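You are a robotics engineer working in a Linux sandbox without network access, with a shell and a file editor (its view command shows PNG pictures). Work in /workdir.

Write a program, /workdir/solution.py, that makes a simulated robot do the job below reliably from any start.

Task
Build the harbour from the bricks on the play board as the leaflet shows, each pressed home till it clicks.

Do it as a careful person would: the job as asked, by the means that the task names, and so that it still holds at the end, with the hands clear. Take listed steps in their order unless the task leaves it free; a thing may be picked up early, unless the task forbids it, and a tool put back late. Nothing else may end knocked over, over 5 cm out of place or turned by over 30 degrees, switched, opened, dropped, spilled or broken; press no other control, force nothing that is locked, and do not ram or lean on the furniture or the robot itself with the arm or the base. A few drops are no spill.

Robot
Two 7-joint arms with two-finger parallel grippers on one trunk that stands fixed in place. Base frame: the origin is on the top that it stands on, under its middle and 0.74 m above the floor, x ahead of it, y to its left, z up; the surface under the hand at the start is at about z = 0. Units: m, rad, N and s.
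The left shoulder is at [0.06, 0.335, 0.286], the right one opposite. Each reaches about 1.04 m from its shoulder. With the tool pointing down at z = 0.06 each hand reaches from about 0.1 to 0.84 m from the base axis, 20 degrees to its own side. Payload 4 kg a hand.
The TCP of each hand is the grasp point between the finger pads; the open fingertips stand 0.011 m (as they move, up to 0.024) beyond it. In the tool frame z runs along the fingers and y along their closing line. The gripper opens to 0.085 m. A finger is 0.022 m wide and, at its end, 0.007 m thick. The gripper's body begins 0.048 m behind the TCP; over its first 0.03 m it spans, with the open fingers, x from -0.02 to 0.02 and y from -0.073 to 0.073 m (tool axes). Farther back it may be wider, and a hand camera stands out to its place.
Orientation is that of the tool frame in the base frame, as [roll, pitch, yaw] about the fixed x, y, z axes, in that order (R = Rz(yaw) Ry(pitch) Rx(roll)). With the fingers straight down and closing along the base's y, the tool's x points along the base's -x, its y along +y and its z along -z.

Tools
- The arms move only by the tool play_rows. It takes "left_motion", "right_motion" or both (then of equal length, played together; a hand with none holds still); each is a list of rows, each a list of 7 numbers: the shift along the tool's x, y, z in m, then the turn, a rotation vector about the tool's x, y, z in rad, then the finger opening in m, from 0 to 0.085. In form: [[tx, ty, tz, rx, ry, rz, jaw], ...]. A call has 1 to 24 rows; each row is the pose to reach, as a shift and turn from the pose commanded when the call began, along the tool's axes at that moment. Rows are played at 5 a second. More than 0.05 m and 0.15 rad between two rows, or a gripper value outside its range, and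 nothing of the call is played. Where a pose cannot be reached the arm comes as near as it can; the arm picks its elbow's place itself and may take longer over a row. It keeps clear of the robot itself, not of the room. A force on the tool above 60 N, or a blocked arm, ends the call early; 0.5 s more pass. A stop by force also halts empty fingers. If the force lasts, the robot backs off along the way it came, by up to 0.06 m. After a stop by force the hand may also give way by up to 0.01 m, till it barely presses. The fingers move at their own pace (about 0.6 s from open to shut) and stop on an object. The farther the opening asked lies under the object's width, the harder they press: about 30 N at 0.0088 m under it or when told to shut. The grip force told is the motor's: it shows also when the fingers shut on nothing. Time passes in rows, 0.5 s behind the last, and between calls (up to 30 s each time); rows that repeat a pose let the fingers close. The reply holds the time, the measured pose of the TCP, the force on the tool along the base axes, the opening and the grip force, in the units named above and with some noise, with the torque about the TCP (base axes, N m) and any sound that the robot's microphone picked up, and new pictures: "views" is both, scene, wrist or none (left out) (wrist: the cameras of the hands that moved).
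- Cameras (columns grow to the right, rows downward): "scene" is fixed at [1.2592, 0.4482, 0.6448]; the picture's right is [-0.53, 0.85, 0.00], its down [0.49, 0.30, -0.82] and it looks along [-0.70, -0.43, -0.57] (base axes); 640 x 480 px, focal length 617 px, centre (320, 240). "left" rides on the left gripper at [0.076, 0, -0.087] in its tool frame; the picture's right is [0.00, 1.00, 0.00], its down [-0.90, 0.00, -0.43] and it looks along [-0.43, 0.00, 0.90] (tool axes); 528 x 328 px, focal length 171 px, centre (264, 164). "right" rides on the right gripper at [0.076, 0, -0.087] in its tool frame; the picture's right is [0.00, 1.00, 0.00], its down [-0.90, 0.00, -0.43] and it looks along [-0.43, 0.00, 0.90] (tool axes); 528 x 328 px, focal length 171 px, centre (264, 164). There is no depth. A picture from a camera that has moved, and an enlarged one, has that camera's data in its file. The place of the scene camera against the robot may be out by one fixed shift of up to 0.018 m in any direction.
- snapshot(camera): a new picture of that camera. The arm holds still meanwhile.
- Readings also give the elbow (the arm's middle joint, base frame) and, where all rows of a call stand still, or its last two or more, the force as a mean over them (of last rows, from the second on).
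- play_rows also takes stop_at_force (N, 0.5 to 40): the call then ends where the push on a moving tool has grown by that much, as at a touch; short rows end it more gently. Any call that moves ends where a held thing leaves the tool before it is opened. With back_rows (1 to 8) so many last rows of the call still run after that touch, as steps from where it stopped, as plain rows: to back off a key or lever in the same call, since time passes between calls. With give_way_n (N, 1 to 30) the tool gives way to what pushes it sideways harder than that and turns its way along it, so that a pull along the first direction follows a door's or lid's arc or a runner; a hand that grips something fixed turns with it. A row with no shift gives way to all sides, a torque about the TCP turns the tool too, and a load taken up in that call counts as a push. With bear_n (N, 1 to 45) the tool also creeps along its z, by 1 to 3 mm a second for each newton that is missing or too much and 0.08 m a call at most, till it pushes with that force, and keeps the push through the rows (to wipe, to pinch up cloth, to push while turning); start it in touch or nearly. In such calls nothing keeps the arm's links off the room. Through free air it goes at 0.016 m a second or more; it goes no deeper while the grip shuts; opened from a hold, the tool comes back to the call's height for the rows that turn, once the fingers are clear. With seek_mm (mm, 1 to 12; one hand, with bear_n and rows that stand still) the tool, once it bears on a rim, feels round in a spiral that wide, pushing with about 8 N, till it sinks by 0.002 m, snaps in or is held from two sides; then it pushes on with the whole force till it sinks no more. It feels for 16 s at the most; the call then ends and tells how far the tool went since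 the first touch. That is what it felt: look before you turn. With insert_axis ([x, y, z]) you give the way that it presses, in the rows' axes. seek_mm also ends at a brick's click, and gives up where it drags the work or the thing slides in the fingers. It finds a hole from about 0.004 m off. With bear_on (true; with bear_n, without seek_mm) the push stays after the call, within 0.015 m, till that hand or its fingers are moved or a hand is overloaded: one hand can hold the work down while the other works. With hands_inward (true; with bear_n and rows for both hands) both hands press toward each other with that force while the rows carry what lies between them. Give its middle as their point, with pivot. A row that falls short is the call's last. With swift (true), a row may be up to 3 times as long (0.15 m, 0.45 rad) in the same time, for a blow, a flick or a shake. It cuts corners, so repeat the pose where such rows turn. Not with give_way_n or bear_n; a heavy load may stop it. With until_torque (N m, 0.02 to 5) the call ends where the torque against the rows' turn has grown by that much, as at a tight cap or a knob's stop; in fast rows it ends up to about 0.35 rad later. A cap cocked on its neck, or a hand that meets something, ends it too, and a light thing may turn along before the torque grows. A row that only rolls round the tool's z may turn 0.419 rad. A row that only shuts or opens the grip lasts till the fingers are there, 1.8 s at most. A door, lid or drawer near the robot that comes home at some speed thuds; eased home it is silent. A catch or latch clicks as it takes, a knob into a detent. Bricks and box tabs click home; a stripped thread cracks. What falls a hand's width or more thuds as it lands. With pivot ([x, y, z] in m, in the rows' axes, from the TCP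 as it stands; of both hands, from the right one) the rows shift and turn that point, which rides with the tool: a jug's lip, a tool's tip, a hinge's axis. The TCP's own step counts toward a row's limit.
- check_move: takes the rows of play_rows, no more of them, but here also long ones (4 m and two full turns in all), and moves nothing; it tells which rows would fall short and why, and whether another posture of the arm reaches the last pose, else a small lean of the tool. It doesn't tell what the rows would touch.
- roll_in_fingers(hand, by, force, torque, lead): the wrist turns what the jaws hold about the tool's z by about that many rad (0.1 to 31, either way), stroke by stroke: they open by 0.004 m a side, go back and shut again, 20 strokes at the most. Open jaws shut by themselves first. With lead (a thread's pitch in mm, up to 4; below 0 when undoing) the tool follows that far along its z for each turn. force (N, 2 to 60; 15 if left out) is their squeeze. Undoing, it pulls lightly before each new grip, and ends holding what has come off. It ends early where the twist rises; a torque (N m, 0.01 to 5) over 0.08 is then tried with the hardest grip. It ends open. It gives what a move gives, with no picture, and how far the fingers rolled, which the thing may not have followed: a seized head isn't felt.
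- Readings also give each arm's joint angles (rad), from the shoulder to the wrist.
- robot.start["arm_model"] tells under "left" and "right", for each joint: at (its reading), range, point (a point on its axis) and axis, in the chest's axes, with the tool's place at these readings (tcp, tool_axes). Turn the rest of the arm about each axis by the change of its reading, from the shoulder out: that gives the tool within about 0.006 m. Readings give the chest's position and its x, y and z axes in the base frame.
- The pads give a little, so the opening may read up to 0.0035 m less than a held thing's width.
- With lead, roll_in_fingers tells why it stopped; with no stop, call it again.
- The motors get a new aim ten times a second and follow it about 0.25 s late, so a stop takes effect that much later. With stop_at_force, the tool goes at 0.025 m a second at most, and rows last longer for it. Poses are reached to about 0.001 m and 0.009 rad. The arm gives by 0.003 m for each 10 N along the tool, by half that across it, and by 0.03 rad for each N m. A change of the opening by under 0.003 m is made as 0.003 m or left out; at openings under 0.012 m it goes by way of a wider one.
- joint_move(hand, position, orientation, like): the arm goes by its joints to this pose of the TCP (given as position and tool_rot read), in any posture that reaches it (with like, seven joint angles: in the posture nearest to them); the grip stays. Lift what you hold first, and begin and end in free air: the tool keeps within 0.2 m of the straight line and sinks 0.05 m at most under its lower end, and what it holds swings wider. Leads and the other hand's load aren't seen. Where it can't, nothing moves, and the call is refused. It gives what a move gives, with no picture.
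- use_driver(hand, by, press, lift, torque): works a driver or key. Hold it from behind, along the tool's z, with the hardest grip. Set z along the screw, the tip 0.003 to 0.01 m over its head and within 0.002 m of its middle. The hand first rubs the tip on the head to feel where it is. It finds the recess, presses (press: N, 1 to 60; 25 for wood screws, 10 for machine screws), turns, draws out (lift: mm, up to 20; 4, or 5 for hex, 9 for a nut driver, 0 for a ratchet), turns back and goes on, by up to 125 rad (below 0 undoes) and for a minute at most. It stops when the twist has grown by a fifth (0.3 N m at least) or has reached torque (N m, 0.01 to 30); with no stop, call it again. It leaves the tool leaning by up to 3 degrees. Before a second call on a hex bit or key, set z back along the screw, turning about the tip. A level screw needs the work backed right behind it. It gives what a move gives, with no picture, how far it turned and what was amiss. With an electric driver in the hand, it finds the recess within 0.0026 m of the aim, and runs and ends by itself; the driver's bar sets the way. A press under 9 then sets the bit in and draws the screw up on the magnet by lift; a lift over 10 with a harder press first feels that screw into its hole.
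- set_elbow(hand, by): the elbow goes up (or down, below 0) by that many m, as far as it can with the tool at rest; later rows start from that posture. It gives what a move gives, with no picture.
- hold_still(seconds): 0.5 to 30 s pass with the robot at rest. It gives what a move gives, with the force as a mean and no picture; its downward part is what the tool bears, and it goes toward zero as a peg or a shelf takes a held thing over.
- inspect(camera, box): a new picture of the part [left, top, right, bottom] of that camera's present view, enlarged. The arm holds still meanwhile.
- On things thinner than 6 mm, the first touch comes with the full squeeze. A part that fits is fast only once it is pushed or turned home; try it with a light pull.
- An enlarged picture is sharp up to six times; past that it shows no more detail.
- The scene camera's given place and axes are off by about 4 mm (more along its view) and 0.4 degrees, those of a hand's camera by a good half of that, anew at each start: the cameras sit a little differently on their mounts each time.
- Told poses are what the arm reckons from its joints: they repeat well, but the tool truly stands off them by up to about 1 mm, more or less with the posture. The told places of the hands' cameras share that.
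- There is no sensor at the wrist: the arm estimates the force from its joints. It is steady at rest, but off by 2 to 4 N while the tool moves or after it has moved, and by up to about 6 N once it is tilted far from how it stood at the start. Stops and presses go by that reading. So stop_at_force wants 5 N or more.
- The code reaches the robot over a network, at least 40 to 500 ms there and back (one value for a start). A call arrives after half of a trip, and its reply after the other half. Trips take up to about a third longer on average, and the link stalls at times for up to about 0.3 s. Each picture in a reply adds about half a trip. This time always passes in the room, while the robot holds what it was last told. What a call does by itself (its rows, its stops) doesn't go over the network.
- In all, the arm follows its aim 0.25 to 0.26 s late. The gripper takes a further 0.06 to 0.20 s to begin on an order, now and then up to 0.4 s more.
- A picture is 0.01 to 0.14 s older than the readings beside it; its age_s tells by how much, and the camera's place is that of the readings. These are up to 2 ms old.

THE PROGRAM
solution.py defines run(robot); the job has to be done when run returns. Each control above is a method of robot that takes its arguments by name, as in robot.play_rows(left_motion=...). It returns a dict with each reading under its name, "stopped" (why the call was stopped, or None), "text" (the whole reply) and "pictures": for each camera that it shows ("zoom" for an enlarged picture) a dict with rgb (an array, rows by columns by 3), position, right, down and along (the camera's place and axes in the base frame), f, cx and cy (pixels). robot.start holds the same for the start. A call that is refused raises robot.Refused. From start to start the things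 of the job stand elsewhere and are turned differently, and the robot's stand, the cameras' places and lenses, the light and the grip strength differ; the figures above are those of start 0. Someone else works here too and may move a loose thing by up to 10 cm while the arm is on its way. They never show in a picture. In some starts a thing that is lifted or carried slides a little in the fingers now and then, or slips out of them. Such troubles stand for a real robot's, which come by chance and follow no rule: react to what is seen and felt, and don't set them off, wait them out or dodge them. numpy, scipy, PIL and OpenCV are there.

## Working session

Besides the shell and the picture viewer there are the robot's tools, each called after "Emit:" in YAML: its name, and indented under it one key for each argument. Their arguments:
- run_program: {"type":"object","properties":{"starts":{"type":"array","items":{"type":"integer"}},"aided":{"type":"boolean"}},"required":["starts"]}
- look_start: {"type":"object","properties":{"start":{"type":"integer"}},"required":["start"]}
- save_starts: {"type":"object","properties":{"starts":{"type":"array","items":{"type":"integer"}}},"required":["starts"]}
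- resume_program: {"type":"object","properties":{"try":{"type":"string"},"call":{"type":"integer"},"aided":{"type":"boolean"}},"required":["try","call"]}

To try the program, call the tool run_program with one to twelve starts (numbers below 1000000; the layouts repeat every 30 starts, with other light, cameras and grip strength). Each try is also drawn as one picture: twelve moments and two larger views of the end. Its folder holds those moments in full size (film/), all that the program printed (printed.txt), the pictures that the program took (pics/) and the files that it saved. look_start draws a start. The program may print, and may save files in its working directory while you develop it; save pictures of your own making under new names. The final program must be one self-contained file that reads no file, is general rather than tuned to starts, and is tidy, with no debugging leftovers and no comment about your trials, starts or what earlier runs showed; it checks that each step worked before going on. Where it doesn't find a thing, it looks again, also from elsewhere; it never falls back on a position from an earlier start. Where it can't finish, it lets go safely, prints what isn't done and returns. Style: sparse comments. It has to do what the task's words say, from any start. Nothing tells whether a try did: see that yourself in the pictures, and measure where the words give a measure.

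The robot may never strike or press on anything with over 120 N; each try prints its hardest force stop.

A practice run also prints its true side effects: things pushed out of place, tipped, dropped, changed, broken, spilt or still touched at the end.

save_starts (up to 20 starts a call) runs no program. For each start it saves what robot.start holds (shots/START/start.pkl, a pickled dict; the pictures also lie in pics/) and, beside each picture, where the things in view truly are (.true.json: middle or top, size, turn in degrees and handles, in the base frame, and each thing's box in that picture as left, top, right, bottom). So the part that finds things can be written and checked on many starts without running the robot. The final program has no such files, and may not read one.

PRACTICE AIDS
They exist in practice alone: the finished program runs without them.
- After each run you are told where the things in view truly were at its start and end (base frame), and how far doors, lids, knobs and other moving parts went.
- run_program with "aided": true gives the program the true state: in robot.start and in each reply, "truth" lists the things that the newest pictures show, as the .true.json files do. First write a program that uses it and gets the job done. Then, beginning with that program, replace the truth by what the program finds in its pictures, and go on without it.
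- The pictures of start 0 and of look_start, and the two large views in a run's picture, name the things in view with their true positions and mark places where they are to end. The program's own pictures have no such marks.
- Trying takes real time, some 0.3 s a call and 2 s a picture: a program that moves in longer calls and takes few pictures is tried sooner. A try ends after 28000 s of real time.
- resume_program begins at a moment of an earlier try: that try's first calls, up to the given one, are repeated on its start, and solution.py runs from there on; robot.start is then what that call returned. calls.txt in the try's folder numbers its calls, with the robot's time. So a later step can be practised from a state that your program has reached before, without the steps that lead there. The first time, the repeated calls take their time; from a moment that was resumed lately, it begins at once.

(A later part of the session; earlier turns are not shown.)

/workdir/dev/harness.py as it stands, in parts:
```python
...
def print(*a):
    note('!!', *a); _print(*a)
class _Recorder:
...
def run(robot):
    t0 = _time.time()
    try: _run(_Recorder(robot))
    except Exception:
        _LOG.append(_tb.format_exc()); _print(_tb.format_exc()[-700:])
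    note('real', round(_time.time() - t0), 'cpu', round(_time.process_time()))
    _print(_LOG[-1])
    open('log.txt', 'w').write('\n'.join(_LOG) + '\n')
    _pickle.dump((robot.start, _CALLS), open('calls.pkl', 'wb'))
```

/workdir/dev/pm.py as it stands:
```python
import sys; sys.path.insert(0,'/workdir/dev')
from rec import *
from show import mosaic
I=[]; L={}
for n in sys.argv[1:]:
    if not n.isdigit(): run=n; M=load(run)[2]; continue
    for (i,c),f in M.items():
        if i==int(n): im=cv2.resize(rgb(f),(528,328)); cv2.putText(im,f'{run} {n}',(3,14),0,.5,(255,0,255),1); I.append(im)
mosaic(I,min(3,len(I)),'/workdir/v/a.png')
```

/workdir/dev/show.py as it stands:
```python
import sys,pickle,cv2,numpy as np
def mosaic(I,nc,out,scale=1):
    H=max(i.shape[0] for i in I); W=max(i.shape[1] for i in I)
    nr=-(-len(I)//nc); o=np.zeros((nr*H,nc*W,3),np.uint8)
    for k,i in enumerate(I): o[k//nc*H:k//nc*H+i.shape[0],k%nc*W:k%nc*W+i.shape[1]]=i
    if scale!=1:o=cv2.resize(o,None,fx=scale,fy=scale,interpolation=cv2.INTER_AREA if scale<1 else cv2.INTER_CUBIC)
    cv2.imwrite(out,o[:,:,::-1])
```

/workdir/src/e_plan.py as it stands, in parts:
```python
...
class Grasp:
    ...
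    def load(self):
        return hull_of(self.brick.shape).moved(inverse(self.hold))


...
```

```bash
cd /workdir && sed -i "s/    note('!!', \*a); _print(\*a)/    note('!!', *a)/; s/    _print(_LOG\[-1\])/    _print([l for l in _LOG if '!!' in l][-1][:90] if any('!!' in l for l in _LOG) else '', _LOG[-1])/" dev/harness.py; f=runs/011_start0/log.txt; grep -n "=== seat" $f | awk '{printf "%s%s ",$1,$2}'; echo; sed -n '/seat 1 /,/seat 3 /p' $f | grep -v "held 0.[89]\|plate 0.[89]" | cut -c1-190 | head -50; echo ....; sed -n '/seat 15 /,$p' $f | cut -c1-220 | head -40
```

```text
21:[3336] 38:[5583] 54:[77119] 106:[146228] 124:[169260] 141:[191289] 156:[211319] 173:[234354] 188:[254381] 203:[275414] 221:[297445] 237:[318479] 254:[341516] 269:[361544] 299:[403598] 319:[428638] 
[55 83] === seat 1 grey 2x4
[55 83] plan right grey 2x4 [ 0.543 -0.273  0.019] cost 1.3 lean 0 hold 0 [ 0.   0.  31.3]
[60 92] close grey 2x4 0.9 1.0 [ 0.069 -0.084  0.   ] t0
[61 96] at grasp [-0.3  0.   1.1] [1.8 1.  0.7]
[62 98] gripped 31.6 31.5 [1.7 1.  0.9]
[69 109] held 0.79 [0.106 0.054 0.155] [0.086 0.174 0.003]
[70 110] poised [0.311 0.114 0.251] [0.123 0.414 0.054]
[71 112] press [ 1.3 -0.4  3.9] [-2.3 -1.5 14.3] False
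[72 114] press [ 1.2 -0.4  3.5] [-2.4 -3.1 20.6] False
[73 115] press [ 1.  -0.2  0.9] [-1.6 -2.7 24.3] True
[77 119] seated 0.92 [-0.189 -0.062  0.592] [-0.097  0.049 -0.045]
[77 119] === seat 2 grey 2x4
[77 119] plan left grey 2x4 [0.353 0.17  0.029] cost 43.2 lean 48 hold 128 [  4.  -11.6  -5.8]
[80 126] doubt grey 2x4 [0.355 0.17  0.03 ] 0.32 grey 0.49
[85 130] found ['grey 2x4 [0.349 0.168 0.025] t87 s0.56', 'white slope [0.334 0.082 0.026] t87 s0.51', 'grey 2x4 [0.342 0.121 0.029] t87 s0.69']
[86 130] !! the grey 2x4 cannot be gripped; trying again
[86 130] !! the grey 2x4 cannot be gripped; trying again
[89 140] doubt white slope [0.334 0.083 0.026] 0.49 white 0.87
[89 140] found ['grey 2x4 [0.342 0.129 0.026] t87 s0.60', 'white slope [0.334 0.083 0.026] t87 s0.49']
[90 140] doubt grey 2x4 [0.342 0.129 0.025] 0.61 grey 0.59
[90 140] found ['grey 2x4 [0.342 0.129 0.025] t87 s0.61']
[91 140] doubt grey 2x4 [0.342 0.128 0.025] 0.63 grey 0.6
[91 140] found ['grey 2x4 [0.342 0.128 0.025] t87 s0.63']
[91 140] !! the grey 2x4 cannot be gripped; trying again
[94 148] doubt white slope [0.334 0.082 0.026] 0.48 white 0.87
[94 148] found ['grey 2x4 [0.342 0.128 0.025] t87 s0.61', 'white slope [0.334 0.082 0.026] t87 s0.48']
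[95 148] doubt grey 2x4 [0.342 0.128 0.024] 0.63 grey 0.59
[95 148] found ['grey 2x4 [0.349 0.168 0.026] t87 s0.57', 'grey 2x4 [0.342 0.122 0.028] t87 s0.70']
[96 148] !! the grey 2x4 cannot be gripped; trying again
[96 148] !! the grey 2x4 cannot be gripped; trying again
[99 158] doubt white slope [0.334 0.082 0.025] 0.47 white 0.87
[99 158] found ['grey 2x4 [0.342 0.128 0.025] t87 s0.61', 'white slope [0.334 0.082 0.025] t87 s0.47']
[100 158] doubt grey 2x4 [0.342 0.127 0.025] 0.62 grey 0.59
[100 158] found ['grey 2x4 [0.349 0.168 0.026] t87 s0.56', 'grey 2x4 [0.342 0.127 0.025] t87 s0.62']
[101 158] !! the grey 2x4 cannot be gripped; trying again
[101 158] !! the grey 2x4 cannot be gripped; trying again
[104 167] doubt white slope [0.334 0.082 0.025] 0.49 white 0.87
[104 167] found ['white slope [0.334 0.082 0.025] t87 s0.49']
[105 167] doubt white slope [0.334 0.082 0.025] 0.49 white 0.88
[105 167] found ['white slope [0.334 0.082 0.025] t87 s0.49']
[111 174] found ['grey 2x4 [0.578 0.394 0.017] t12 s0.85']
[112 174] found ['white slope [0.603 0.442 0.027] t87 s0.47']
[112 174] plan left grey 2x4 [0.578 0.394 0.017] cost 13.1 lean 26 hold 36 [-11.4   0.   25.3]
[114 181] found ['white slope [0.628 0.436 0.023] t135 s0.54']
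[116 184] close grey 2x4 0.84 1.0 [-0.629  0.808 -0.587] t12
[117 188] at grasp [-0.136 -0.062  0.475] [-0.7 -1.1  0.3]
[118 190] gripped 31.6 31.5 [-0.7 -1.1  0.3]
[120 191] held 0.76 [ 0.561 -0.007  0.117] [ 0.079 -0.244  0.033]
[124 198] set down grey 2x4 [0.463 0.313 0.019] [-0.2  1.9  2.1]
[126 201] plan left grey 2x4 [0.463 0.313 0.019] cost 1.2 lean 0 hold 0 [ 0.   0.  31.3]
....
[428 638] === seat 15 orange 2x6
[428 638] plan left orange 2x6 [0.715 0.178 0.019] cost 1.8 lean 0 hold 0 [ 0.   0.  31.3]
[433 648] close orange 2x6 0.87 1.0 [-0.12   0.146  0.   ] t0
[434 651] at grasp [-0.315 -0.24   0.264] [-0.3 -0.5  3.3]
[435 653] gripped 31.6 31.5 [0.4 1.  2.9]
[437 655] held 0.92 [-0.409 -0.045 -0.428] [ 0.056 -0.129  0.359]
[440 658] plate 0.19 3.83 [1.  2.9 0.4]
[440 658] !! the base plate is not clearly seen; trying again
[442 666] short left [2.1 0.1 4.9] 5.34511963498219 [ 0.7  0.8  0.3  1.3 -0.3  1.   1.7] (np.float64(0.5829591761419912), np.float64(0.9789369182960169), np.float64(-1.4851863315844969))
[445 667] plate 0.18 2.65 [ 2.3 -6.2 -0.2]
[445 667] !! the base plate is not clearly seen; trying again
[449 675] plate 0.32 3.94 [-2.3 -1.9 -0.4]
[449 675] !! the base plate is not clearly seen; trying again
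[451 684] stopped left stopped in row 20 (left hand): the force on the tool passed its limit at 64 N (the readings are from after the stop); the commanded pose is now the measured one [1.8 0.5 4.8]
[451 684] !! the left hand was stopped on its way; trying again
[453 687] short left [ 5.2 -3.7 34.5] 35.0857995995776 [ 0.8  1.   0.3  1.  -0.3  1.2  1.6] (np.float64(0.6581057828436356), np.float64(1.1933077851502918), np.float64(-1.3919110706738744))
[454 688] stopped left stopped in row 3 (left hand): the force on the tool passed its limit at 81 N (the readings are from after the stop); the commanded pose is now the measured one [-0.1  1.7  5. ]
[454 688] !! the left hand was stopped on its way; trying again
[456 692] short left [ 5.4 -3.1 34.6] 35.156604975237336 [ 0.8  1.   0.3  1.  -0.3  1.2  1.5] (np.float64(0.6581057828436356), np.float64(1.1933077851502918), np.float64(-1.3919110706738744))
[457 693] stopped left stopped in row 3 (left hand): the force on the tool passed its limit at 82 N (the readings are from after the stop); the commanded pose is now the measured one [1.3 0.  5.2]
[457 693] !! the left hand was stopped on its way; trying again
[459 697] short left [ 6.6 -3.7 34.6] 35.416733695452045 [ 0.8  1.   0.3  1.  -0.3  1.2  1.5] (np.float64(0.6581057828436356), np.float64(1.1933077851502918), np.float64(-1.3919110706738744))
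[460 698] stopped left stopped in row 3 (left hand): the force on the tool passed its limit at 75 N (the readings are from after the stop); the commanded pose is now the measured one [-1.7  0.6  4.8]
[460 698] !! the left hand was stopped on its way; trying again
[462 702] short left [ 4.9 -3.7 29.9] 30.52345715245604 [ 0.8  1.   0.3  1.  -0.3  1.2  1.5] (np.float64(0.6581057828436356), np.float64(1.1933077851502918), np.float64(-1.3919110706738744))
[463 703] stopped left stopped in row 2 (left hand): the force on the tool passed its limit at 78 N (the readings are from after the stop); the commanded pose is now the measured one [-0.6  1.4  4.3]
[463 703] !! the left hand was stopped on its way; trying again
[465 706] short left [ 3.1 -2.8 22.4] 22.786581782631686 [ 0.8  1.   0.3  1.  -0.2  1.2  1.5] (np.float64(0.6581057828436356), np.float64(1.1933077851502918), np.float64(-1.3919110706738744))
[466 708] stopped left stopped in row 2 (left hand): the force on the tool passed its limit at 61 N (the readings are from after the stop); the commanded pose is now the measured one [-0.4 -0.6  6.2]
[466 708] !! the left hand was stopped on its way; trying again
[468 711] short left [ 3.4 -2.1 18.4] 18.828075088401043 [ 0.8  1.   0.3  0.9 -0.2  1.2  1.5] (np.float64(0.6581057828436356), np.float64(1.1933077851502918), np.float64(-1.3919110706738744))
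[469 712] short left [ 1.9 -1.8 16.7] 16.90564682130356 [ 0.8  1.   0.3  0.9 -0.2  1.2  1.5] (np.float64(0.6581057828436356), np.float64(1.1933077851502918), np.float64(-1.3919110706738744))
[469 712] !! the left hand fell short; trying again
[471 716] short left [ 2.7 -1.9 18.7] 18.990100517231006 [ 0.8  1.   0.2  1.  -0.2  1.2  1.5] (np.float64(0.6581057828436356), np.float64(1.1933077851502918), np.float64(-1.3919110706738744))
[472 717] short left [ 2.4 -1.9 17.8] 18.062365959558676 [ 0.8  1.   0.3  1.  -0.2  1.2  1.5] (np.float64(0.6581057828436356), np.float64(1.1933077851502918), np.float64(-1.3919110706738744))
[472 717] !! the left hand fell short; trying again
[474 720] short left [ 0.3 -2.2 16.7] 16.85144791082356 [ 0.8  1.   0.3  0.9 -0.2  1.3  1.5] (np.float64(0.6581057828436356), np.float64(1.1933077851502918), np.float64(-1.3919110706738744))
[475 722] short left [ 0.1 -2.3 16.6] 16.763585011257305 [ 0.8  1.   0.3  0.9 -0.2  1.2  1.5] (np.float64(0.6581057828436356), np.float64(1.1933077851502918), np.float64(-1.3919110706738744))
[475 722] !! the left hand fell short; trying again
[477 725] short left [ 3.1 -2.6 18.5] 18.936199518248234 [ 0.8  1.   0.3  0.9 -0.2  1.2  1.5] (np.float64(0.6581057828436356), np.float64(1.1933077851502918), np.float64(-1.3919110706738744))
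```

View /workdir/runs/011_start0/film.png

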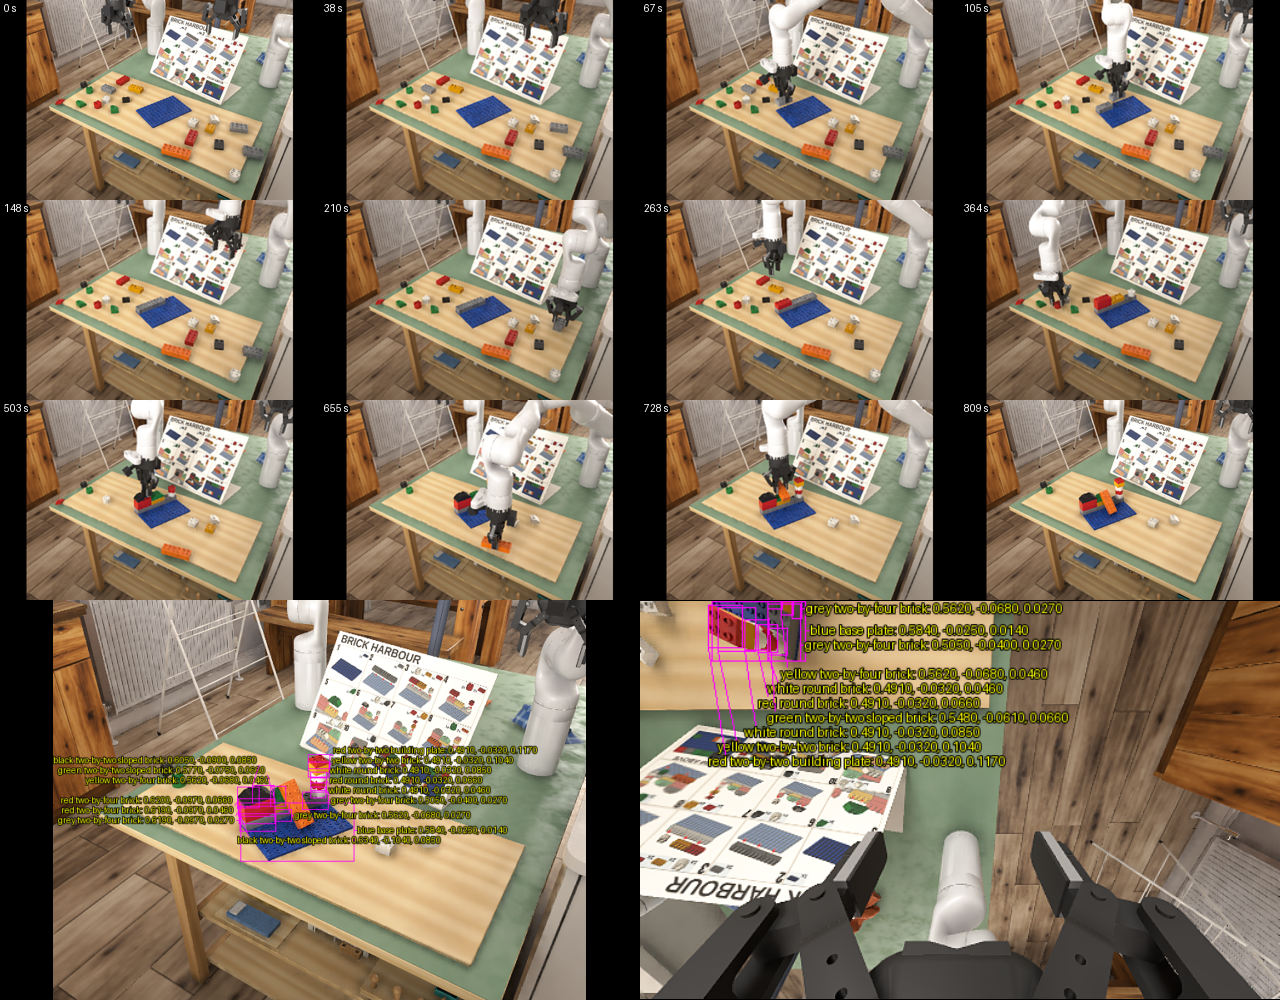

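```bash
cd /workdir && export OMP_NUM_THREADS=1; cat > dev/moves.py <<'EOF'
import sys,glob,pickle,numpy as np
# jumps of true positions that the robot did not cause (aided runs)
for run in sorted(glob.glob(f'runs/{sys.argv[1]}_*')):
    st,C=pickle.load(open(run+'/calls.pkl','rb')); last={}; out=[]
    for i,(n,k,r) in enumerate([('',{},st)]+C):
        T=r.get('truth') or []
        for t in T:
            if t['name'].startswith('blue'):
                c=np.array(t['centre'])
                if 'p' in last and np.linalg.norm(c-last['p'])>.005: out.append(f"{last['i']}-{i} plate {((c-last['p'])*1000).round()[:2]} dyaw {t['yaw']-last['y']}")
                last=dict(p=c,y=t['yaw'],i=i)
    print(run,'; '.join(out))
EOF
python3 dev/moves.py 011; grep -h "doubt\|gone" runs/011_start{12,26}/log.txt | cut -c1-120 | head -20; echo; f=runs/011_start26/log.txt; grep -B12 -A14 "did not close" $f | cut -c1-170; sed -n '/seat 15 /,$p' $f | cut -c1-190 | head -16; sed -n '/seat 12 /,$p' runs/011_start12/log.txt | cut -c1-190 | head -14;  python3 dev/pm.py 011_start0 439 440 448 011_start12 $(grep -m1 "not in sight" runs/011_start12/log.txt | sed 's/\[\([0-9]*\).*/\1/') 011_start0 28 29 30 31 32 33
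```

```text
runs/011_start0 450-451 plate [  6. -21.] dyaw -3.0; 452-453 plate [ 6. -5.] dyaw 0.0; 455-456 plate [ 5. -4.] dyaw 0.0; 458-459 plate [ 6. -5.] dyaw 0.0; 461-462 plate [ 6. -4.] dyaw 0.0; 464-465 plate [ 4. -3.] dyaw 0.0; 508-509 plate [-4.  3.] dyaw -1.0
runs/011_start12 
runs/011_start26 442-443 plate [-43.  17.] dyaw 2.0; 463-464 plate [-8. -5.] dyaw 4.0; 467-468 plate [11. 20.] dyaw -3.0; 468-469 plate [-4. -8.] dyaw -1.0; 473-474 plate [-2.  8.] dyaw 2.0
[249 300] doubt green slope [ 0.517 -0.397  0.016] 0.62 green 0.95
[255 309] doubt white 2x2 [ 0.498 -0.417  0.018] 0.23 white 0.16
[394 487] doubt red plate [ 0.728 -0.327  0.01 ] 0.31 red 0.91
[455 565] doubt orange 2x6 [0.506 0.052 0.018] 0.29 orange 0.74
[458 565] doubt red plate [0.455 0.056 0.012] 0.47 red 0.85
[461 565] doubt green slope [ 0.541 -0.051  0.026] 0.62 green 1.0
[461 565] doubt green round [ 0.518 -0.049  0.026] 0.64 green 0.99
[462 565] doubt green slope [ 0.511 -0.034  0.017] 0.48 green 0.97
[462 565] doubt green slope [ 0.541 -0.051  0.026] 0.5 green 0.98
[463 565] doubt green slope [ 0.541 -0.051  0.026] 0.54 green 0.99
[471 607] doubt black slope [ 0.58  -0.076  0.019] 0.29 black 0.38
[476 619] doubt orange 2x6 [0.536 0.054 0.031] 0.18 orange 0.33
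[477 619] gone green slope [ 0.539 -0.066  0.02 ]
[477 619] gone green round [ 0.518 -0.048  0.026]
[479 619] doubt red plate [0.455 0.056 0.012] 0.17 red 0.63
[479 619] doubt green slope [ 0.512 -0.033  0.019] 0.26 green 0.98
[480 619] doubt green slope [ 0.542 -0.05   0.026] 0.22 green 0.84
[484 619] doubt green slope [ 0.556 -0.042  0.027] 0.55 green 0.98
[487 645] gone red 2x4 [ 0.601 -0.046  0.023]
[487 645] gone black slope [ 0.587 -0.097  0.021]

[247 296] plate 0.81 2.16 [-1.5 -0.8  0.5]
[247 296] seated 0.8 [0.12  0.081 0.298] [ 0.148  0.203 -0.041]
[247 296] === seat 9 green slope
[247 296] plan right green slope [ 0.516 -0.398  0.015] cost 1.7 lean 31 hold 0 [ 0.   0.  29.1]
[249 300] doubt green slope [ 0.517 -0.397  0.016] 0.62 green 0.95
[249 300] found ['green slope [ 0.517 -0.398  0.017] t29 s0.89']
[251 300] found ['white 2x2 [ 0.499 -0.416  0.018] t27 s0.47']
[253 300] plan right green slope [ 0.517 -0.398  0.017] cost 19.5 lean 29 hold 0 [ 0.  -4.5 31.3]
[255 309] doubt white 2x2 [ 0.498 -0.417  0.018] 0.23 white 0.16
[257 310] close green slope 0.84 1.0 [-0.052  0.339 -0.445] t30
[258 312] at grasp [-0.052 -0.125 -0.373] [ 0.8  0.3 -0.5]
[259 314] gripped 24.8 31.5 [1.7 1.  1.4]
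[259 314] !! the fingers did not close on the green slope; trying again
[264 319] found ['green slope [ 0.515 -0.397  0.016] t19 s0.74']
[266 319] plan right green slope [ 0.515 -0.397  0.016] cost 1.4 lean 19 hold 0 [ 0.   0.  29.1]
[270 327] close green slope 0.87 1.0 [-0.155 -0.042  0.09 ] t19
[271 329] at grasp [ 0.203  0.086 -0.282] [ 0.7 -0.3 -1.3]
[272 331] gripped 31.7 31.5 [ 0.9 -0.2 -1.1]
[274 332] held 0.87 [ 1.   0.  -1.1] [-0.32  -0.394  0.27 ]
[277 336] held 0.83 [-0.003 -0.074 -0.037] [-0.222 -0.02   0.029]
[277 336] plate 0.78 1.9 [-0. -0. -1.]
[279 340] held 0.69 [ 2.6  0.1 -3.1] [ 0.086 -0.729 -0.088]
[279 340] plate 0.76 1.72 [0.267 0.191 0.687]
[280 341] poised [ 0.356  0.276 -0.081] [ 0.117 -0.061  0.189]
[281 342] press [-0.344 -0.724  0.119] [-0.9 -0.2  7.8] False
[282 343] press [-0.4 -0.4 -2.3] [-0.9 -1.4 11.6] False
[283 344] press [-0.3 -0.4 -2.6] [-1.7 -1.8 19.2] False
[429 526] === seat 15 orange 2x6
[429 526] plan left orange 2x6 [0.69  0.174 0.019] cost 1.8 lean 0 hold 0 [ 0.   0.  31.3]
[434 534] close orange 2x6 0.87 1.0 [0.035 0.424 0.   ] t0
[435 537] at grasp [-0.   0.3 -1. ] [-1.1 -0.2  0.4]
[436 539] gripped 31.7 31.5 [-1.3 -0.1  0.9]
[438 540] held 0.87 [ 0.2 -0.  -1.4] [-0.099 -0.389  0.005]
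[441 542] plate 0.17 3.79 [-0.58   0.505  0.303]
[441 542] !! the base plate is not clearly seen; trying again
[446 550] stopped left stopped in row 3 (left hand): the force on the tool changed by as much as was asked; the commanded pose now lies on the row's line, as far along as the tool got [-2.2 
[446 550] set down orange 2x6 [0.506 0.053 0.019] [-2.2  1.1  3.2]
[448 553] site [0. 0. 0.] 12.3
[453 562] close green round 0.0 0.0 [0.1 0.1 1.1] t0
[453 562] plan right orange 2x6 [0.506 0.053 0.019] cost 1.7 lean 0 hold 0 [ 0.   0.  31.3]
[455 565] doubt orange 2x6 [0.506 0.052 0.018] 0.29 orange 0.74
[455 565] found ['orange 2x6 [0.536 0.054 0.031] t1 s0.72']
[457 565] found ['red plate [0.454 0.056 0.011] t15 s0.45']
[367 465] === seat 12 white round
[367 465] plan left white round [0.495 0.377 0.019] cost 3.4 lean 8 hold 8 [-1.6 -2.1 28.9]
[371 471] close white round 0.88 0.99 [0.086 0.13  0.   ] t0
[372 474] at grasp [-0.187  0.305  0.507] [-0.9  1.4  0.9]
[373 476] gripped 31.6 31.4 [-0.9  1.4  1. ]
[375 477] held 0.82 [ 0.084  0.087 -0.122] [ 0.273  0.084 -0.056]
[378 483] !! the base plate is not in sight; trying again
[381 487] !! the base plate is not in sight; trying again
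[384 490] !! the base plate is not in sight; trying again
[387 493] !! the base plate is not in sight; trying again
[390 496] !! the base plate is not in sight; trying again
[393 500] !! the base plate is not in sight; trying again
[396 503] !! the base plate is not in sight; trying again
[399 506] !! the base plate is not in sight; trying again
```

View /workdir/v/a.png

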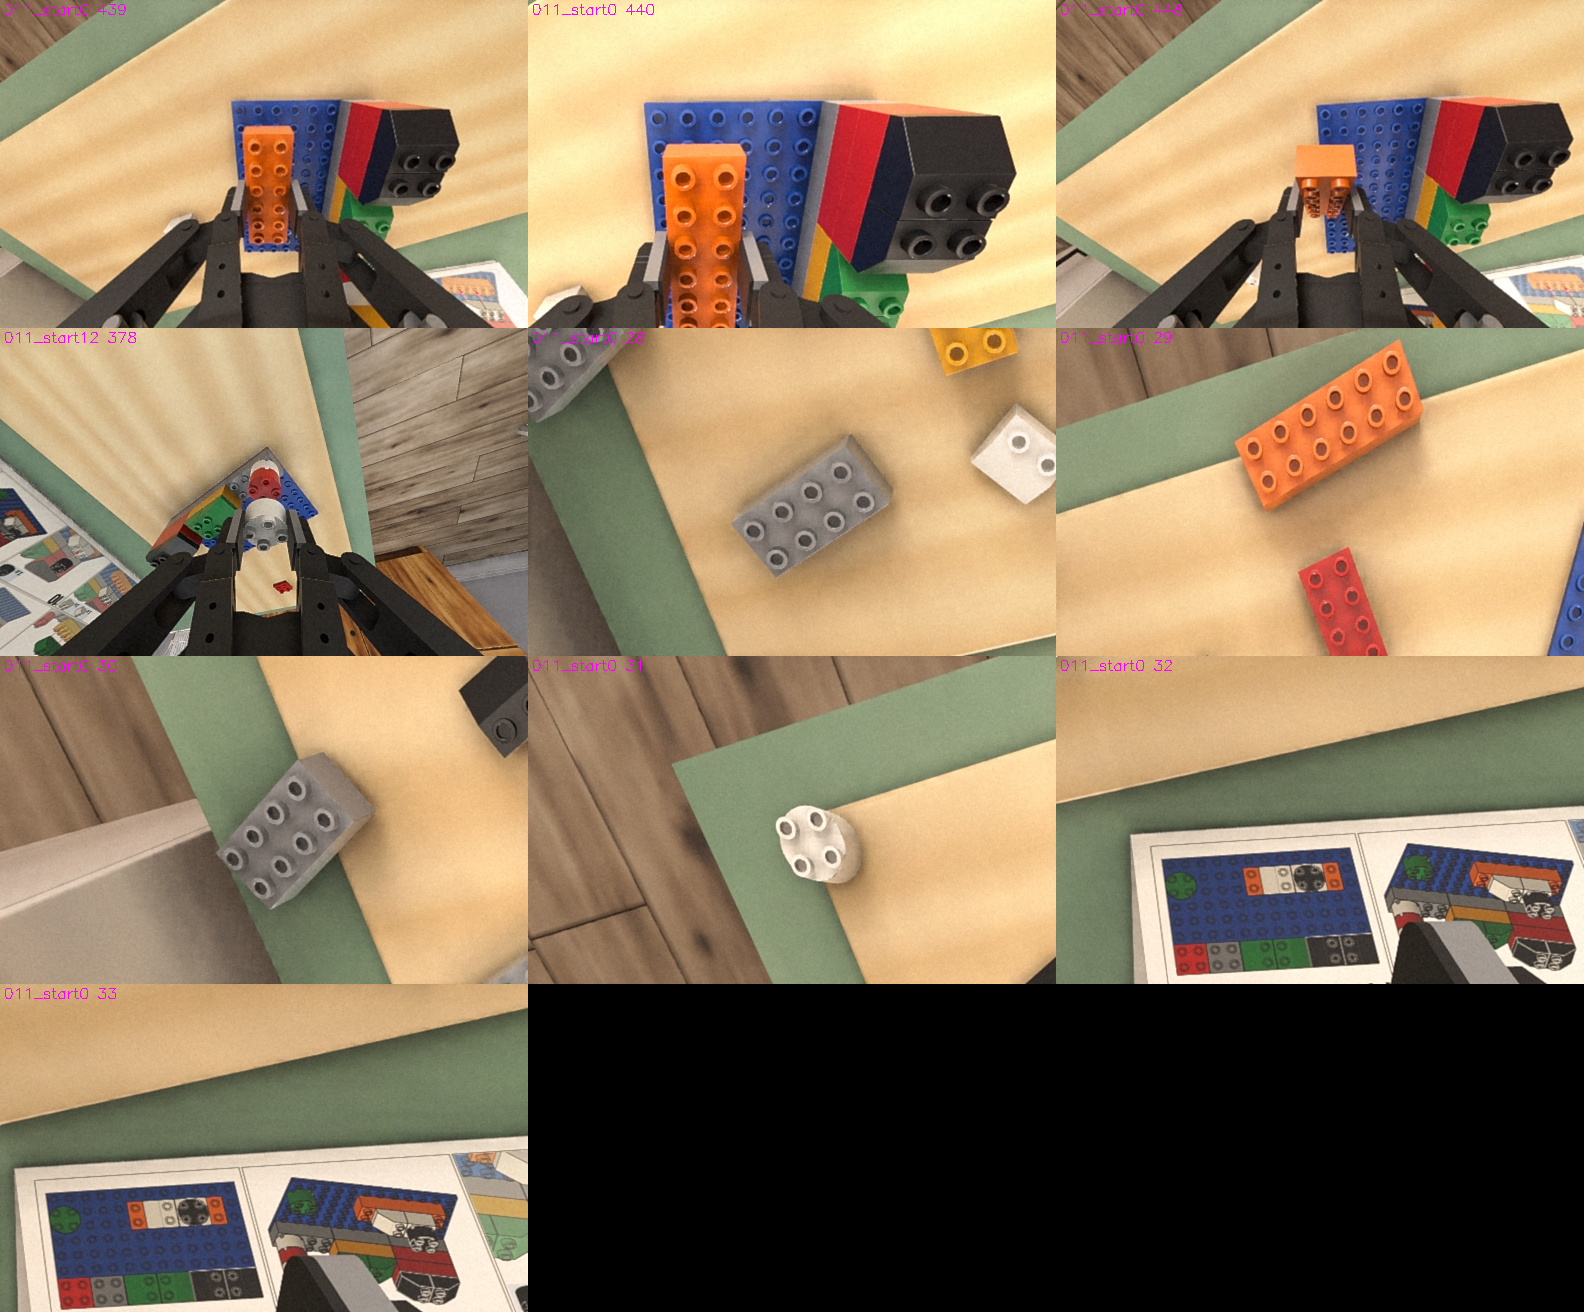

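```bash
cd /workdir; ls; wc -l src/*.py dev/*.py; cat src/a_geom.py
```

```text
dev
pics
runs
shots
solution.py
src
start0
v
   338 src/a_geom.py
   266 src/b_vision.py
   291 src/c_find.py
   162 src/d_arm.py
   303 src/e_plan.py
   561 src/f_job.py
    35 dev/base0.py
    62 dev/base1.py
    36 dev/board0.py
    10 dev/build.py
    42 dev/dims.py
    36 dev/dims2.py
     7 dev/ed.py
    17 dev/env.py
    15 dev/env2.py
    37 dev/fit1.py
    13 dev/grip.py
    36 dev/harness.py
    17 dev/lib.py
    12 dev/masks.py
    22 dev/mk_layouts.py
     9 dev/mos.py
    12 dev/moves.py
    48 dev/pads.py
     9 dev/pm.py
    16 dev/q.py
    20 dev/reach.py
    27 dev/rec.py
     7 dev/show.py
    40 dev/stats.py
    50 dev/t_find.py
    66 dev/t_plan.py
    13 dev/track.py
  2635 total
"""Builds the brick harbour of the leaflet with two arms and their hand cameras."""
from dataclasses import dataclass
from functools import lru_cache
from itertools import product

import cv2
import numpy as np
from numpy.lib.stride_tricks import sliding_window_view
from scipy.spatial import ConvexHull
from scipy.spatial.transform import Rotation

MM = 0.001
DEG = np.pi / 180
X, Y, Z = np.eye(3)
PITCH = 16 * MM
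COURSE = 19.2 * MM
THIN = 6.4 * MM
STUD_HEIGHT = 4.2 * MM
STUD_RADIUS = 4.65 * MM
HOLE_RADIUS = 2.9 * MM
PLAY = 0.27 * MM
SLOPE_LIP = 6.2 * MM
BOARD_TOP = 9 * MM

# The leaflet's steps: colour, shape, first column, first row, course, half turns.
DESIGN = (
    ('grey', '2x4', 0, 0, 0, 0), ('grey', '2x4', 4, 0, 0, 0), ('grey', '2x4', 8, 0, 0, 0),
    ('red', '2x4', 0, 0, 1, 0), ('yellow', '2x4', 4, 0, 1, 0), ('white', 'round', 10, 0, 1, 0),
    ('red', '2x4', 0, 0, 2, 0), ('red', 'round', 10, 0, 2, 0),
    ('green', 'slope', 4, 0, 2, 1), ('green', 'slope', 6, 0, 2, 0),
    ('black', 'slope', 0, 0, 3, 1), ('black', 'slope', 2, 0, 3, 0), ('white', 'round', 10, 0, 3, 0),
    ('yellow', '2x2', 10, 0, 4, 0), ('red', 'plate', 10, 0, 5, 0),
    ('orange', '2x6', 1, 5, 0, 0), ('green', 'round', 10, 5, 0, 0),
    ('white', '2x2', 2, 5, 1, 0), ('white', 'slope', 4, 5, 1, 0),
    ('black', 'round', 2, 5, 2, 0))


# ---------------------------------------------------------------- geometry

def unit(v):
    return v / (np.linalg.norm(v, axis=-1, keepdims=True) + 1e-12)


def wrap(a):
    return (a + np.pi) % (2 * np.pi) - np.pi


def turn(vector):
    return cv2.Rodrigues(np.asarray(vector, float))[0]


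def rotvec(R):
    return Rotation.from_matrix(R[:3, :3]).as_rotvec()


def frame(R=None, p=(0, 0, 0)):
    T = np.eye(4)
    if R is not None:
        T[:3, :3] = R
    T[:3, 3] = p
    return T


def inverse(T):
    return frame(T[:3, :3].T, -T[:3, :3].T @ T[:3, 3])


def apply(T, points):
    return np.asarray(points) @ T[:3, :3].T + T[:3, 3]


def shifted(T, by):
    return frame(T[:3, :3], T[:3, 3] + by)


def pointing_down(yaw):
    return turn(yaw * Z) @ np.diag([1.0, -1, -1])


def heading(T):
    return np.arctan2(T[1, 0], T[0, 0])


def tilt(T):
    return np.arccos(np.clip(T[2, 2], -1, 1))


def box(*spans):
    return np.array(list(product(*spans)), float)


def plane_grid(xs, ys, z):
    x, y = np.meshgrid(xs, ys)
    return np.stack([x, y, np.full_like(x, z)], -1)


def circle(n):
    a = (np.arange(n) + 0.5) * 2 * np.pi / n
    return np.c_[np.cos(a), np.sin(a), np.zeros(n)]


class Solid:
    """A convex body."""

    def __init__(self, corners, planes=None):
        self.corners = corners
        if planes is None:
            planes = ConvexHull(corners).equations
            planes = planes[np.unique(planes.round(5) + 0.0, axis=0, return_index=True)[1]]
        self.planes = planes

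    def moved(self, T):
        return Solid(apply(T, self.corners), self.planes @ inverse(T))

    def distance(self, points):
        return (points @ self.planes[:, :3].T + self.planes[:, 3]).max(-1)

    def hides(self, points, eye, grow):
        a = points @ self.planes[:, :3].T + self.planes[:, 3] - grow
        b = self.planes[:, :3] @ eye + self.planes[:, 3] - grow
        t = a / (a - b + 1e-15)
        enter = np.where(a > 0, np.where(b > 0, 2, t), 0).max(1)
        return enter < np.where((b > 0) & (a <= 0), t, 1).min(1)


# ---------------------------------------------------------------- shapes

EDGE, SMOOTH, RIM, HOLE = range(4)


class Model:
    """Solids and studs, with samples of their edges: point, direction, both face normals, kind, length."""

    def __init__(self, solids, studs, samples):
        self.solids, self.studs, self.samples = solids, studs, samples
        self.corners = np.vstack([s.corners for s in solids])
        self.centre = (self.corners.min(0) + self.corners.max(0)) / 2
        self.radius = np.linalg.norm(self.corners - self.centre, axis=1).max()
        tips = studs[:, None] + STUD_RADIUS * circle(8) + STUD_HEIGHT * Z
        self.outline = np.vstack([self.corners, tips.reshape(-1, 3)])

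    def moved(self, T):
        s = self.samples.copy()
        s[:, :12] = (s[:, :12].reshape(-1, 4, 3) @ T[:3, :3].T).reshape(-1, 12)
        s[:, :3] += T[:3, 3]
        return Model([b.moved(T) for b in self.solids], apply(T, self.studs), s)

    def seen_from(self, eye):
        """The samples in sight, and which of them lie on the silhouette."""
        s = self.samples
        ray = unit(eye - s[:, :3])
        a, b, kind = (ray * s[:, 6:9]).sum(1), (ray * s[:, 9:12]).sum(1), s[:, 12]
        contour = a * b < 0
        keep = np.where(kind == HOLE, a > 0.3, np.where(kind == SMOOTH, contour, np.maximum(a, b) > 0))
        if len(self.solids) > 1 or eye[2] < self.corners[:, 2].max():
            for solid in self.solids:
                keep[keep] = ~solid.hides(s[keep, :3], eye, -0.3 * MM)
        body = np.flatnonzero(keep & (kind <= SMOOTH))
        if len(self.studs) and len(body):
            start = s[body, None, :3] - self.studs
            way = (eye - s[body, :3])[:, None]
            ends = np.stack([-start[..., 2], STUD_HEIGHT - start[..., 2]]) / (way[..., 2] + 1e-12)
            low, high = ends.min(0).clip(0, 1), ends.max(0).clip(0, 1)
            t = (-(start * way)[..., :2].sum(-1) / ((way[..., :2] ** 2).sum(-1) + 1e-12)).clip(low, high)
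            miss = np.linalg.norm((start + t[..., None] * way)[..., :2], axis=-1)
            keep[body] = ~((miss < STUD_RADIUS) & (high > low)).any(1)
        return s[keep], (contour & (kind <= SMOOTH))[keep]


def edge_samples(solid, spacing):
    on = np.abs(solid.corners @ solid.planes[:, :3].T + solid.planes[:, 3]) < 1e-6
    rows = []
    for i, j in zip(*np.nonzero(np.triu(on.astype(int) @ on.T >= 2, 1))):
        a, b = solid.corners[[i, j]]
        n1, n2 = solid.planes[on[i] & on[j]][:2, :3]
        length = np.linalg.norm(b - a)
        count = max(1, round(length / spacing))
        for t in (np.arange(count) + 0.5) / count:
            rows.append([*(a + t * (b - a)), *unit(b - a), *n1, *n2, SMOOTH if n1 @ n2 > 0.95 else EDGE,
                         length / count])
    return np.array(rows)


def stud_samples(studs, count):
    rows = []
    for stud, out in product(studs, circle(count)):
        along = [-out[1], out[0], 0]
        for radius, kind, share in ((STUD_RADIUS, RIM, 0.5), (HOLE_RADIUS, HOLE, 1.5)):
            rows.append([*(stud + STUD_HEIGHT * Z + radius * out), *along, *Z, *out, kind,
                         share * 2 * np.pi * radius / count])
    return np.array(rows).reshape(-1, 14)


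# studs along x, studs along y, height, quarter turns after which it looks the same
SHAPES = {'2x4': (4, 2, COURSE, 2), '2x6': (6, 2, COURSE, 2), '2x2': (2, 2, COURSE, 1),
          'round': (2, 2, COURSE, 1), 'slope': (2, 2, COURSE, 4), 'plate': (2, 2, THIN, 1),
          'base': (12, 8, THIN, 2)}


@lru_cache(None)
def model_of(shape):
    """Origin in the middle of the underside; a slope falls towards +x."""
    nx, ny, height, _ = SHAPES[shape]
    a, b = nx * PITCH / 2 - PLAY, ny * PITCH / 2 - PLAY
    studs = box((np.arange(nx) - (nx - 1) / 2) * PITCH, (np.arange(ny) - (ny - 1) / 2) * PITCH, [height])
    corners = box((-a, a), (-b, b), (0, height))
    if shape == 'round':
        corners = np.vstack([a * circle(32), a * circle(32) + height * Z])
    elif shape == 'slope':
        corners = np.vstack([box((-a, a), (-b, b), [0]), box((-a, 0), (-b, b), [height]),
                             box([a], (-b, b), [SLOPE_LIP])])
        studs = studs[studs[:, 0] < 0]
    solid = Solid(corners)
    fine = shape != 'base'
    return Model([solid], studs, np.vstack([edge_samples(solid, (2.5 if fine else 3) * MM),
                                            stud_samples(studs, 12 if fine else 8)]))


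def assembly(parts):
    """One model of several (shape, pose) parts, without the studs that are covered."""
    models = [model_of(shape).moved(T) for shape, T in parts]
    solids = [m.solids[0] for m in models]
    samples = np.vstack([m.samples for m in models])
    studs = np.vstack([m.studs for m in models])
    for solid in solids:
        studs = studs[solid.distance(studs + 2 * MM * Z) > 0]
    return Model(solids, studs, samples)


@lru_cache(None)
def hull_of(shape):
    """A simple body round a brick and its studs."""
    model = model_of(shape)
    (a, b, height), top = model.corners.max(0), model.outline[:, 2].max()
    if shape == 'round':
        ring = a / np.cos(np.pi / 8) * circle(8)
        return Solid(np.vstack([ring, ring + top * Z]))
    if shape == 'slope':
        return Solid(np.vstack([box((-a, a), (-b, b), [0]), box((-a, -3 * MM), (-b, b), [top]),
                                box([a], (-b, b), [SLOPE_LIP])]))
    return Solid(box((-a, a), (-b, b), (0, top)))


def facing_down(normal):
    """The least turn that makes a face's normal point down."""
    axis = np.cross(normal, -Z)
    return turn(np.arccos(np.clip(-normal[2], -1, 1)) * (unit(axis) if np.linalg.norm(axis) > 1e-6 else Y))


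@lru_cache(None)
def lying_faces(shape):
    """The normals of the faces, other than the underside, that a brick can lie on."""
    if shape == 'slope':
        return -X, Y, -Y, unit(np.array([COURSE - SLOPE_LIP, 0, PITCH]))
    return {'round': (X, unit(X + Y), Z), '2x2': (X, Z), 'plate': (X, Z)}.get(shape, (X, Y, Z))


@dataclass(eq=False)
class Brick:
    colour: str
    shape: str
    pose: np.ndarray
    support: float = 1.0

    def __str__(self):
        return f'{self.colour} {self.shape}'

    @property
    def model(self):
        return model_of(self.shape)

    @property
    def centre(self):
        return apply(self.pose, self.model.centre)

    @property
    def body(self):
        return self.model.solids[0].moved(self.pose)

    @property
    def hull(self):
        return hull_of(self.shape).moved(self.pose)

    def moved(self, T):
        return Brick(self.colour, self.shape, T @ self.pose, self.support)


def seats():
    """The bricks of the harbour in the order of building, in the frame of the base plate."""
    return [Brick(colour, shape, frame(turn(halves * np.pi * Z), (
        (column + SHAPES[shape][0] / 2 - 6) * PITCH, (3 - row) * PITCH, THIN + course * COURSE)))
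        for colour, shape, column, row, course, halves in DESIGN]


# ---------------------------------------------------------------- the gripper

WIDE_OPEN = 85 * MM
WRIST = 310 * MM


def fingertip(opening):
    """How far the fingertips stand beyond the TCP."""
    return np.sqrt((57.1 * MM) ** 2 - (opening / 2 - 4.9 * MM) ** 2) - 32 * MM


@lru_cache(None)
def fingers(millimetres):
    half, tip = millimetres / 2, fingertip(millimetres * MM) / MM
    parts = [box((-11, 11), (half, half + 7.5), (tip - 38, tip)),
             box((-8, 8), (half, half + 13.5), (tip - 40, tip - 6)),
             np.vstack([box((-15, 15), (half, half + 16), [tip - 37]), box((-8, 8), [half + 33], [tip - 42]),
                        box((-8, 8), [63 + 0.26 * half], [-62 - 0.4 * half])]),
             np.vstack([box((-20, 20), (half - 1, half + 14), [tip - 43]), box((-20, 20), [6], [-66]),
                        box((-8, 8), [63 + 0.26 * half], [-80 - 0.4 * half, -62 - 0.4 * half])])]
    return [Solid(corners * (MM, side * MM, MM)) for corners in parts for side in (1, -1)]


PALM = Solid(box((-20, 20), (-40, 40), (-95, -62)) * MM)
HOUSING = [Solid(corners * MM) for corners in (
    np.vstack([41 * circle(8) - 90 * Z, 41 * circle(8) - 170 * Z]),
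    np.vstack([43 * circle(8) - 170 * Z, 52 * circle(8) - 350 * Z]),
    box((30, 97), (-15, 15), (-125, -78)),
    box((-57, -30), (-20, 20), (-120, -76)),
    box((30, 76), (-47, 47), (-175, -122)))]


@lru_cache(None)
def pad_marks():
    """The light flanks of the open pads, and the far edges of their rubber, in the tool frame."""
    rows = []
    for side in (1, -1):
        a, b, c, d, e, f = np.array([[10.7, 44.35, 7.9], [10.7, 49.6, 7.9], [10.7, 49.6, -26.5], [10.7, 44.35, -26.5],
                                     [-11.3, 42.85, 3], [-11.3, 42.85, -26.5]]) * (MM, side * MM, MM)
        for p, q, normal, kind in ((a, b, Z, EDGE), (b, c, -side * Y, HOLE), (c, d, Z, HOLE),
                                   (d, a, side * Y, HOLE), (e, f, -side * Y, EDGE)):
            rows += [[*(p + t * (q - p)), *unit(q - p), *X, *normal, kind, 2.5 * MM]
                     for t in np.linspace(0.15, 0.85, 8)]
    return Model([Solid(box((-MM, MM), (-MM, MM), (-MM, MM)))], np.zeros((0, 3)), np.array(rows))
```

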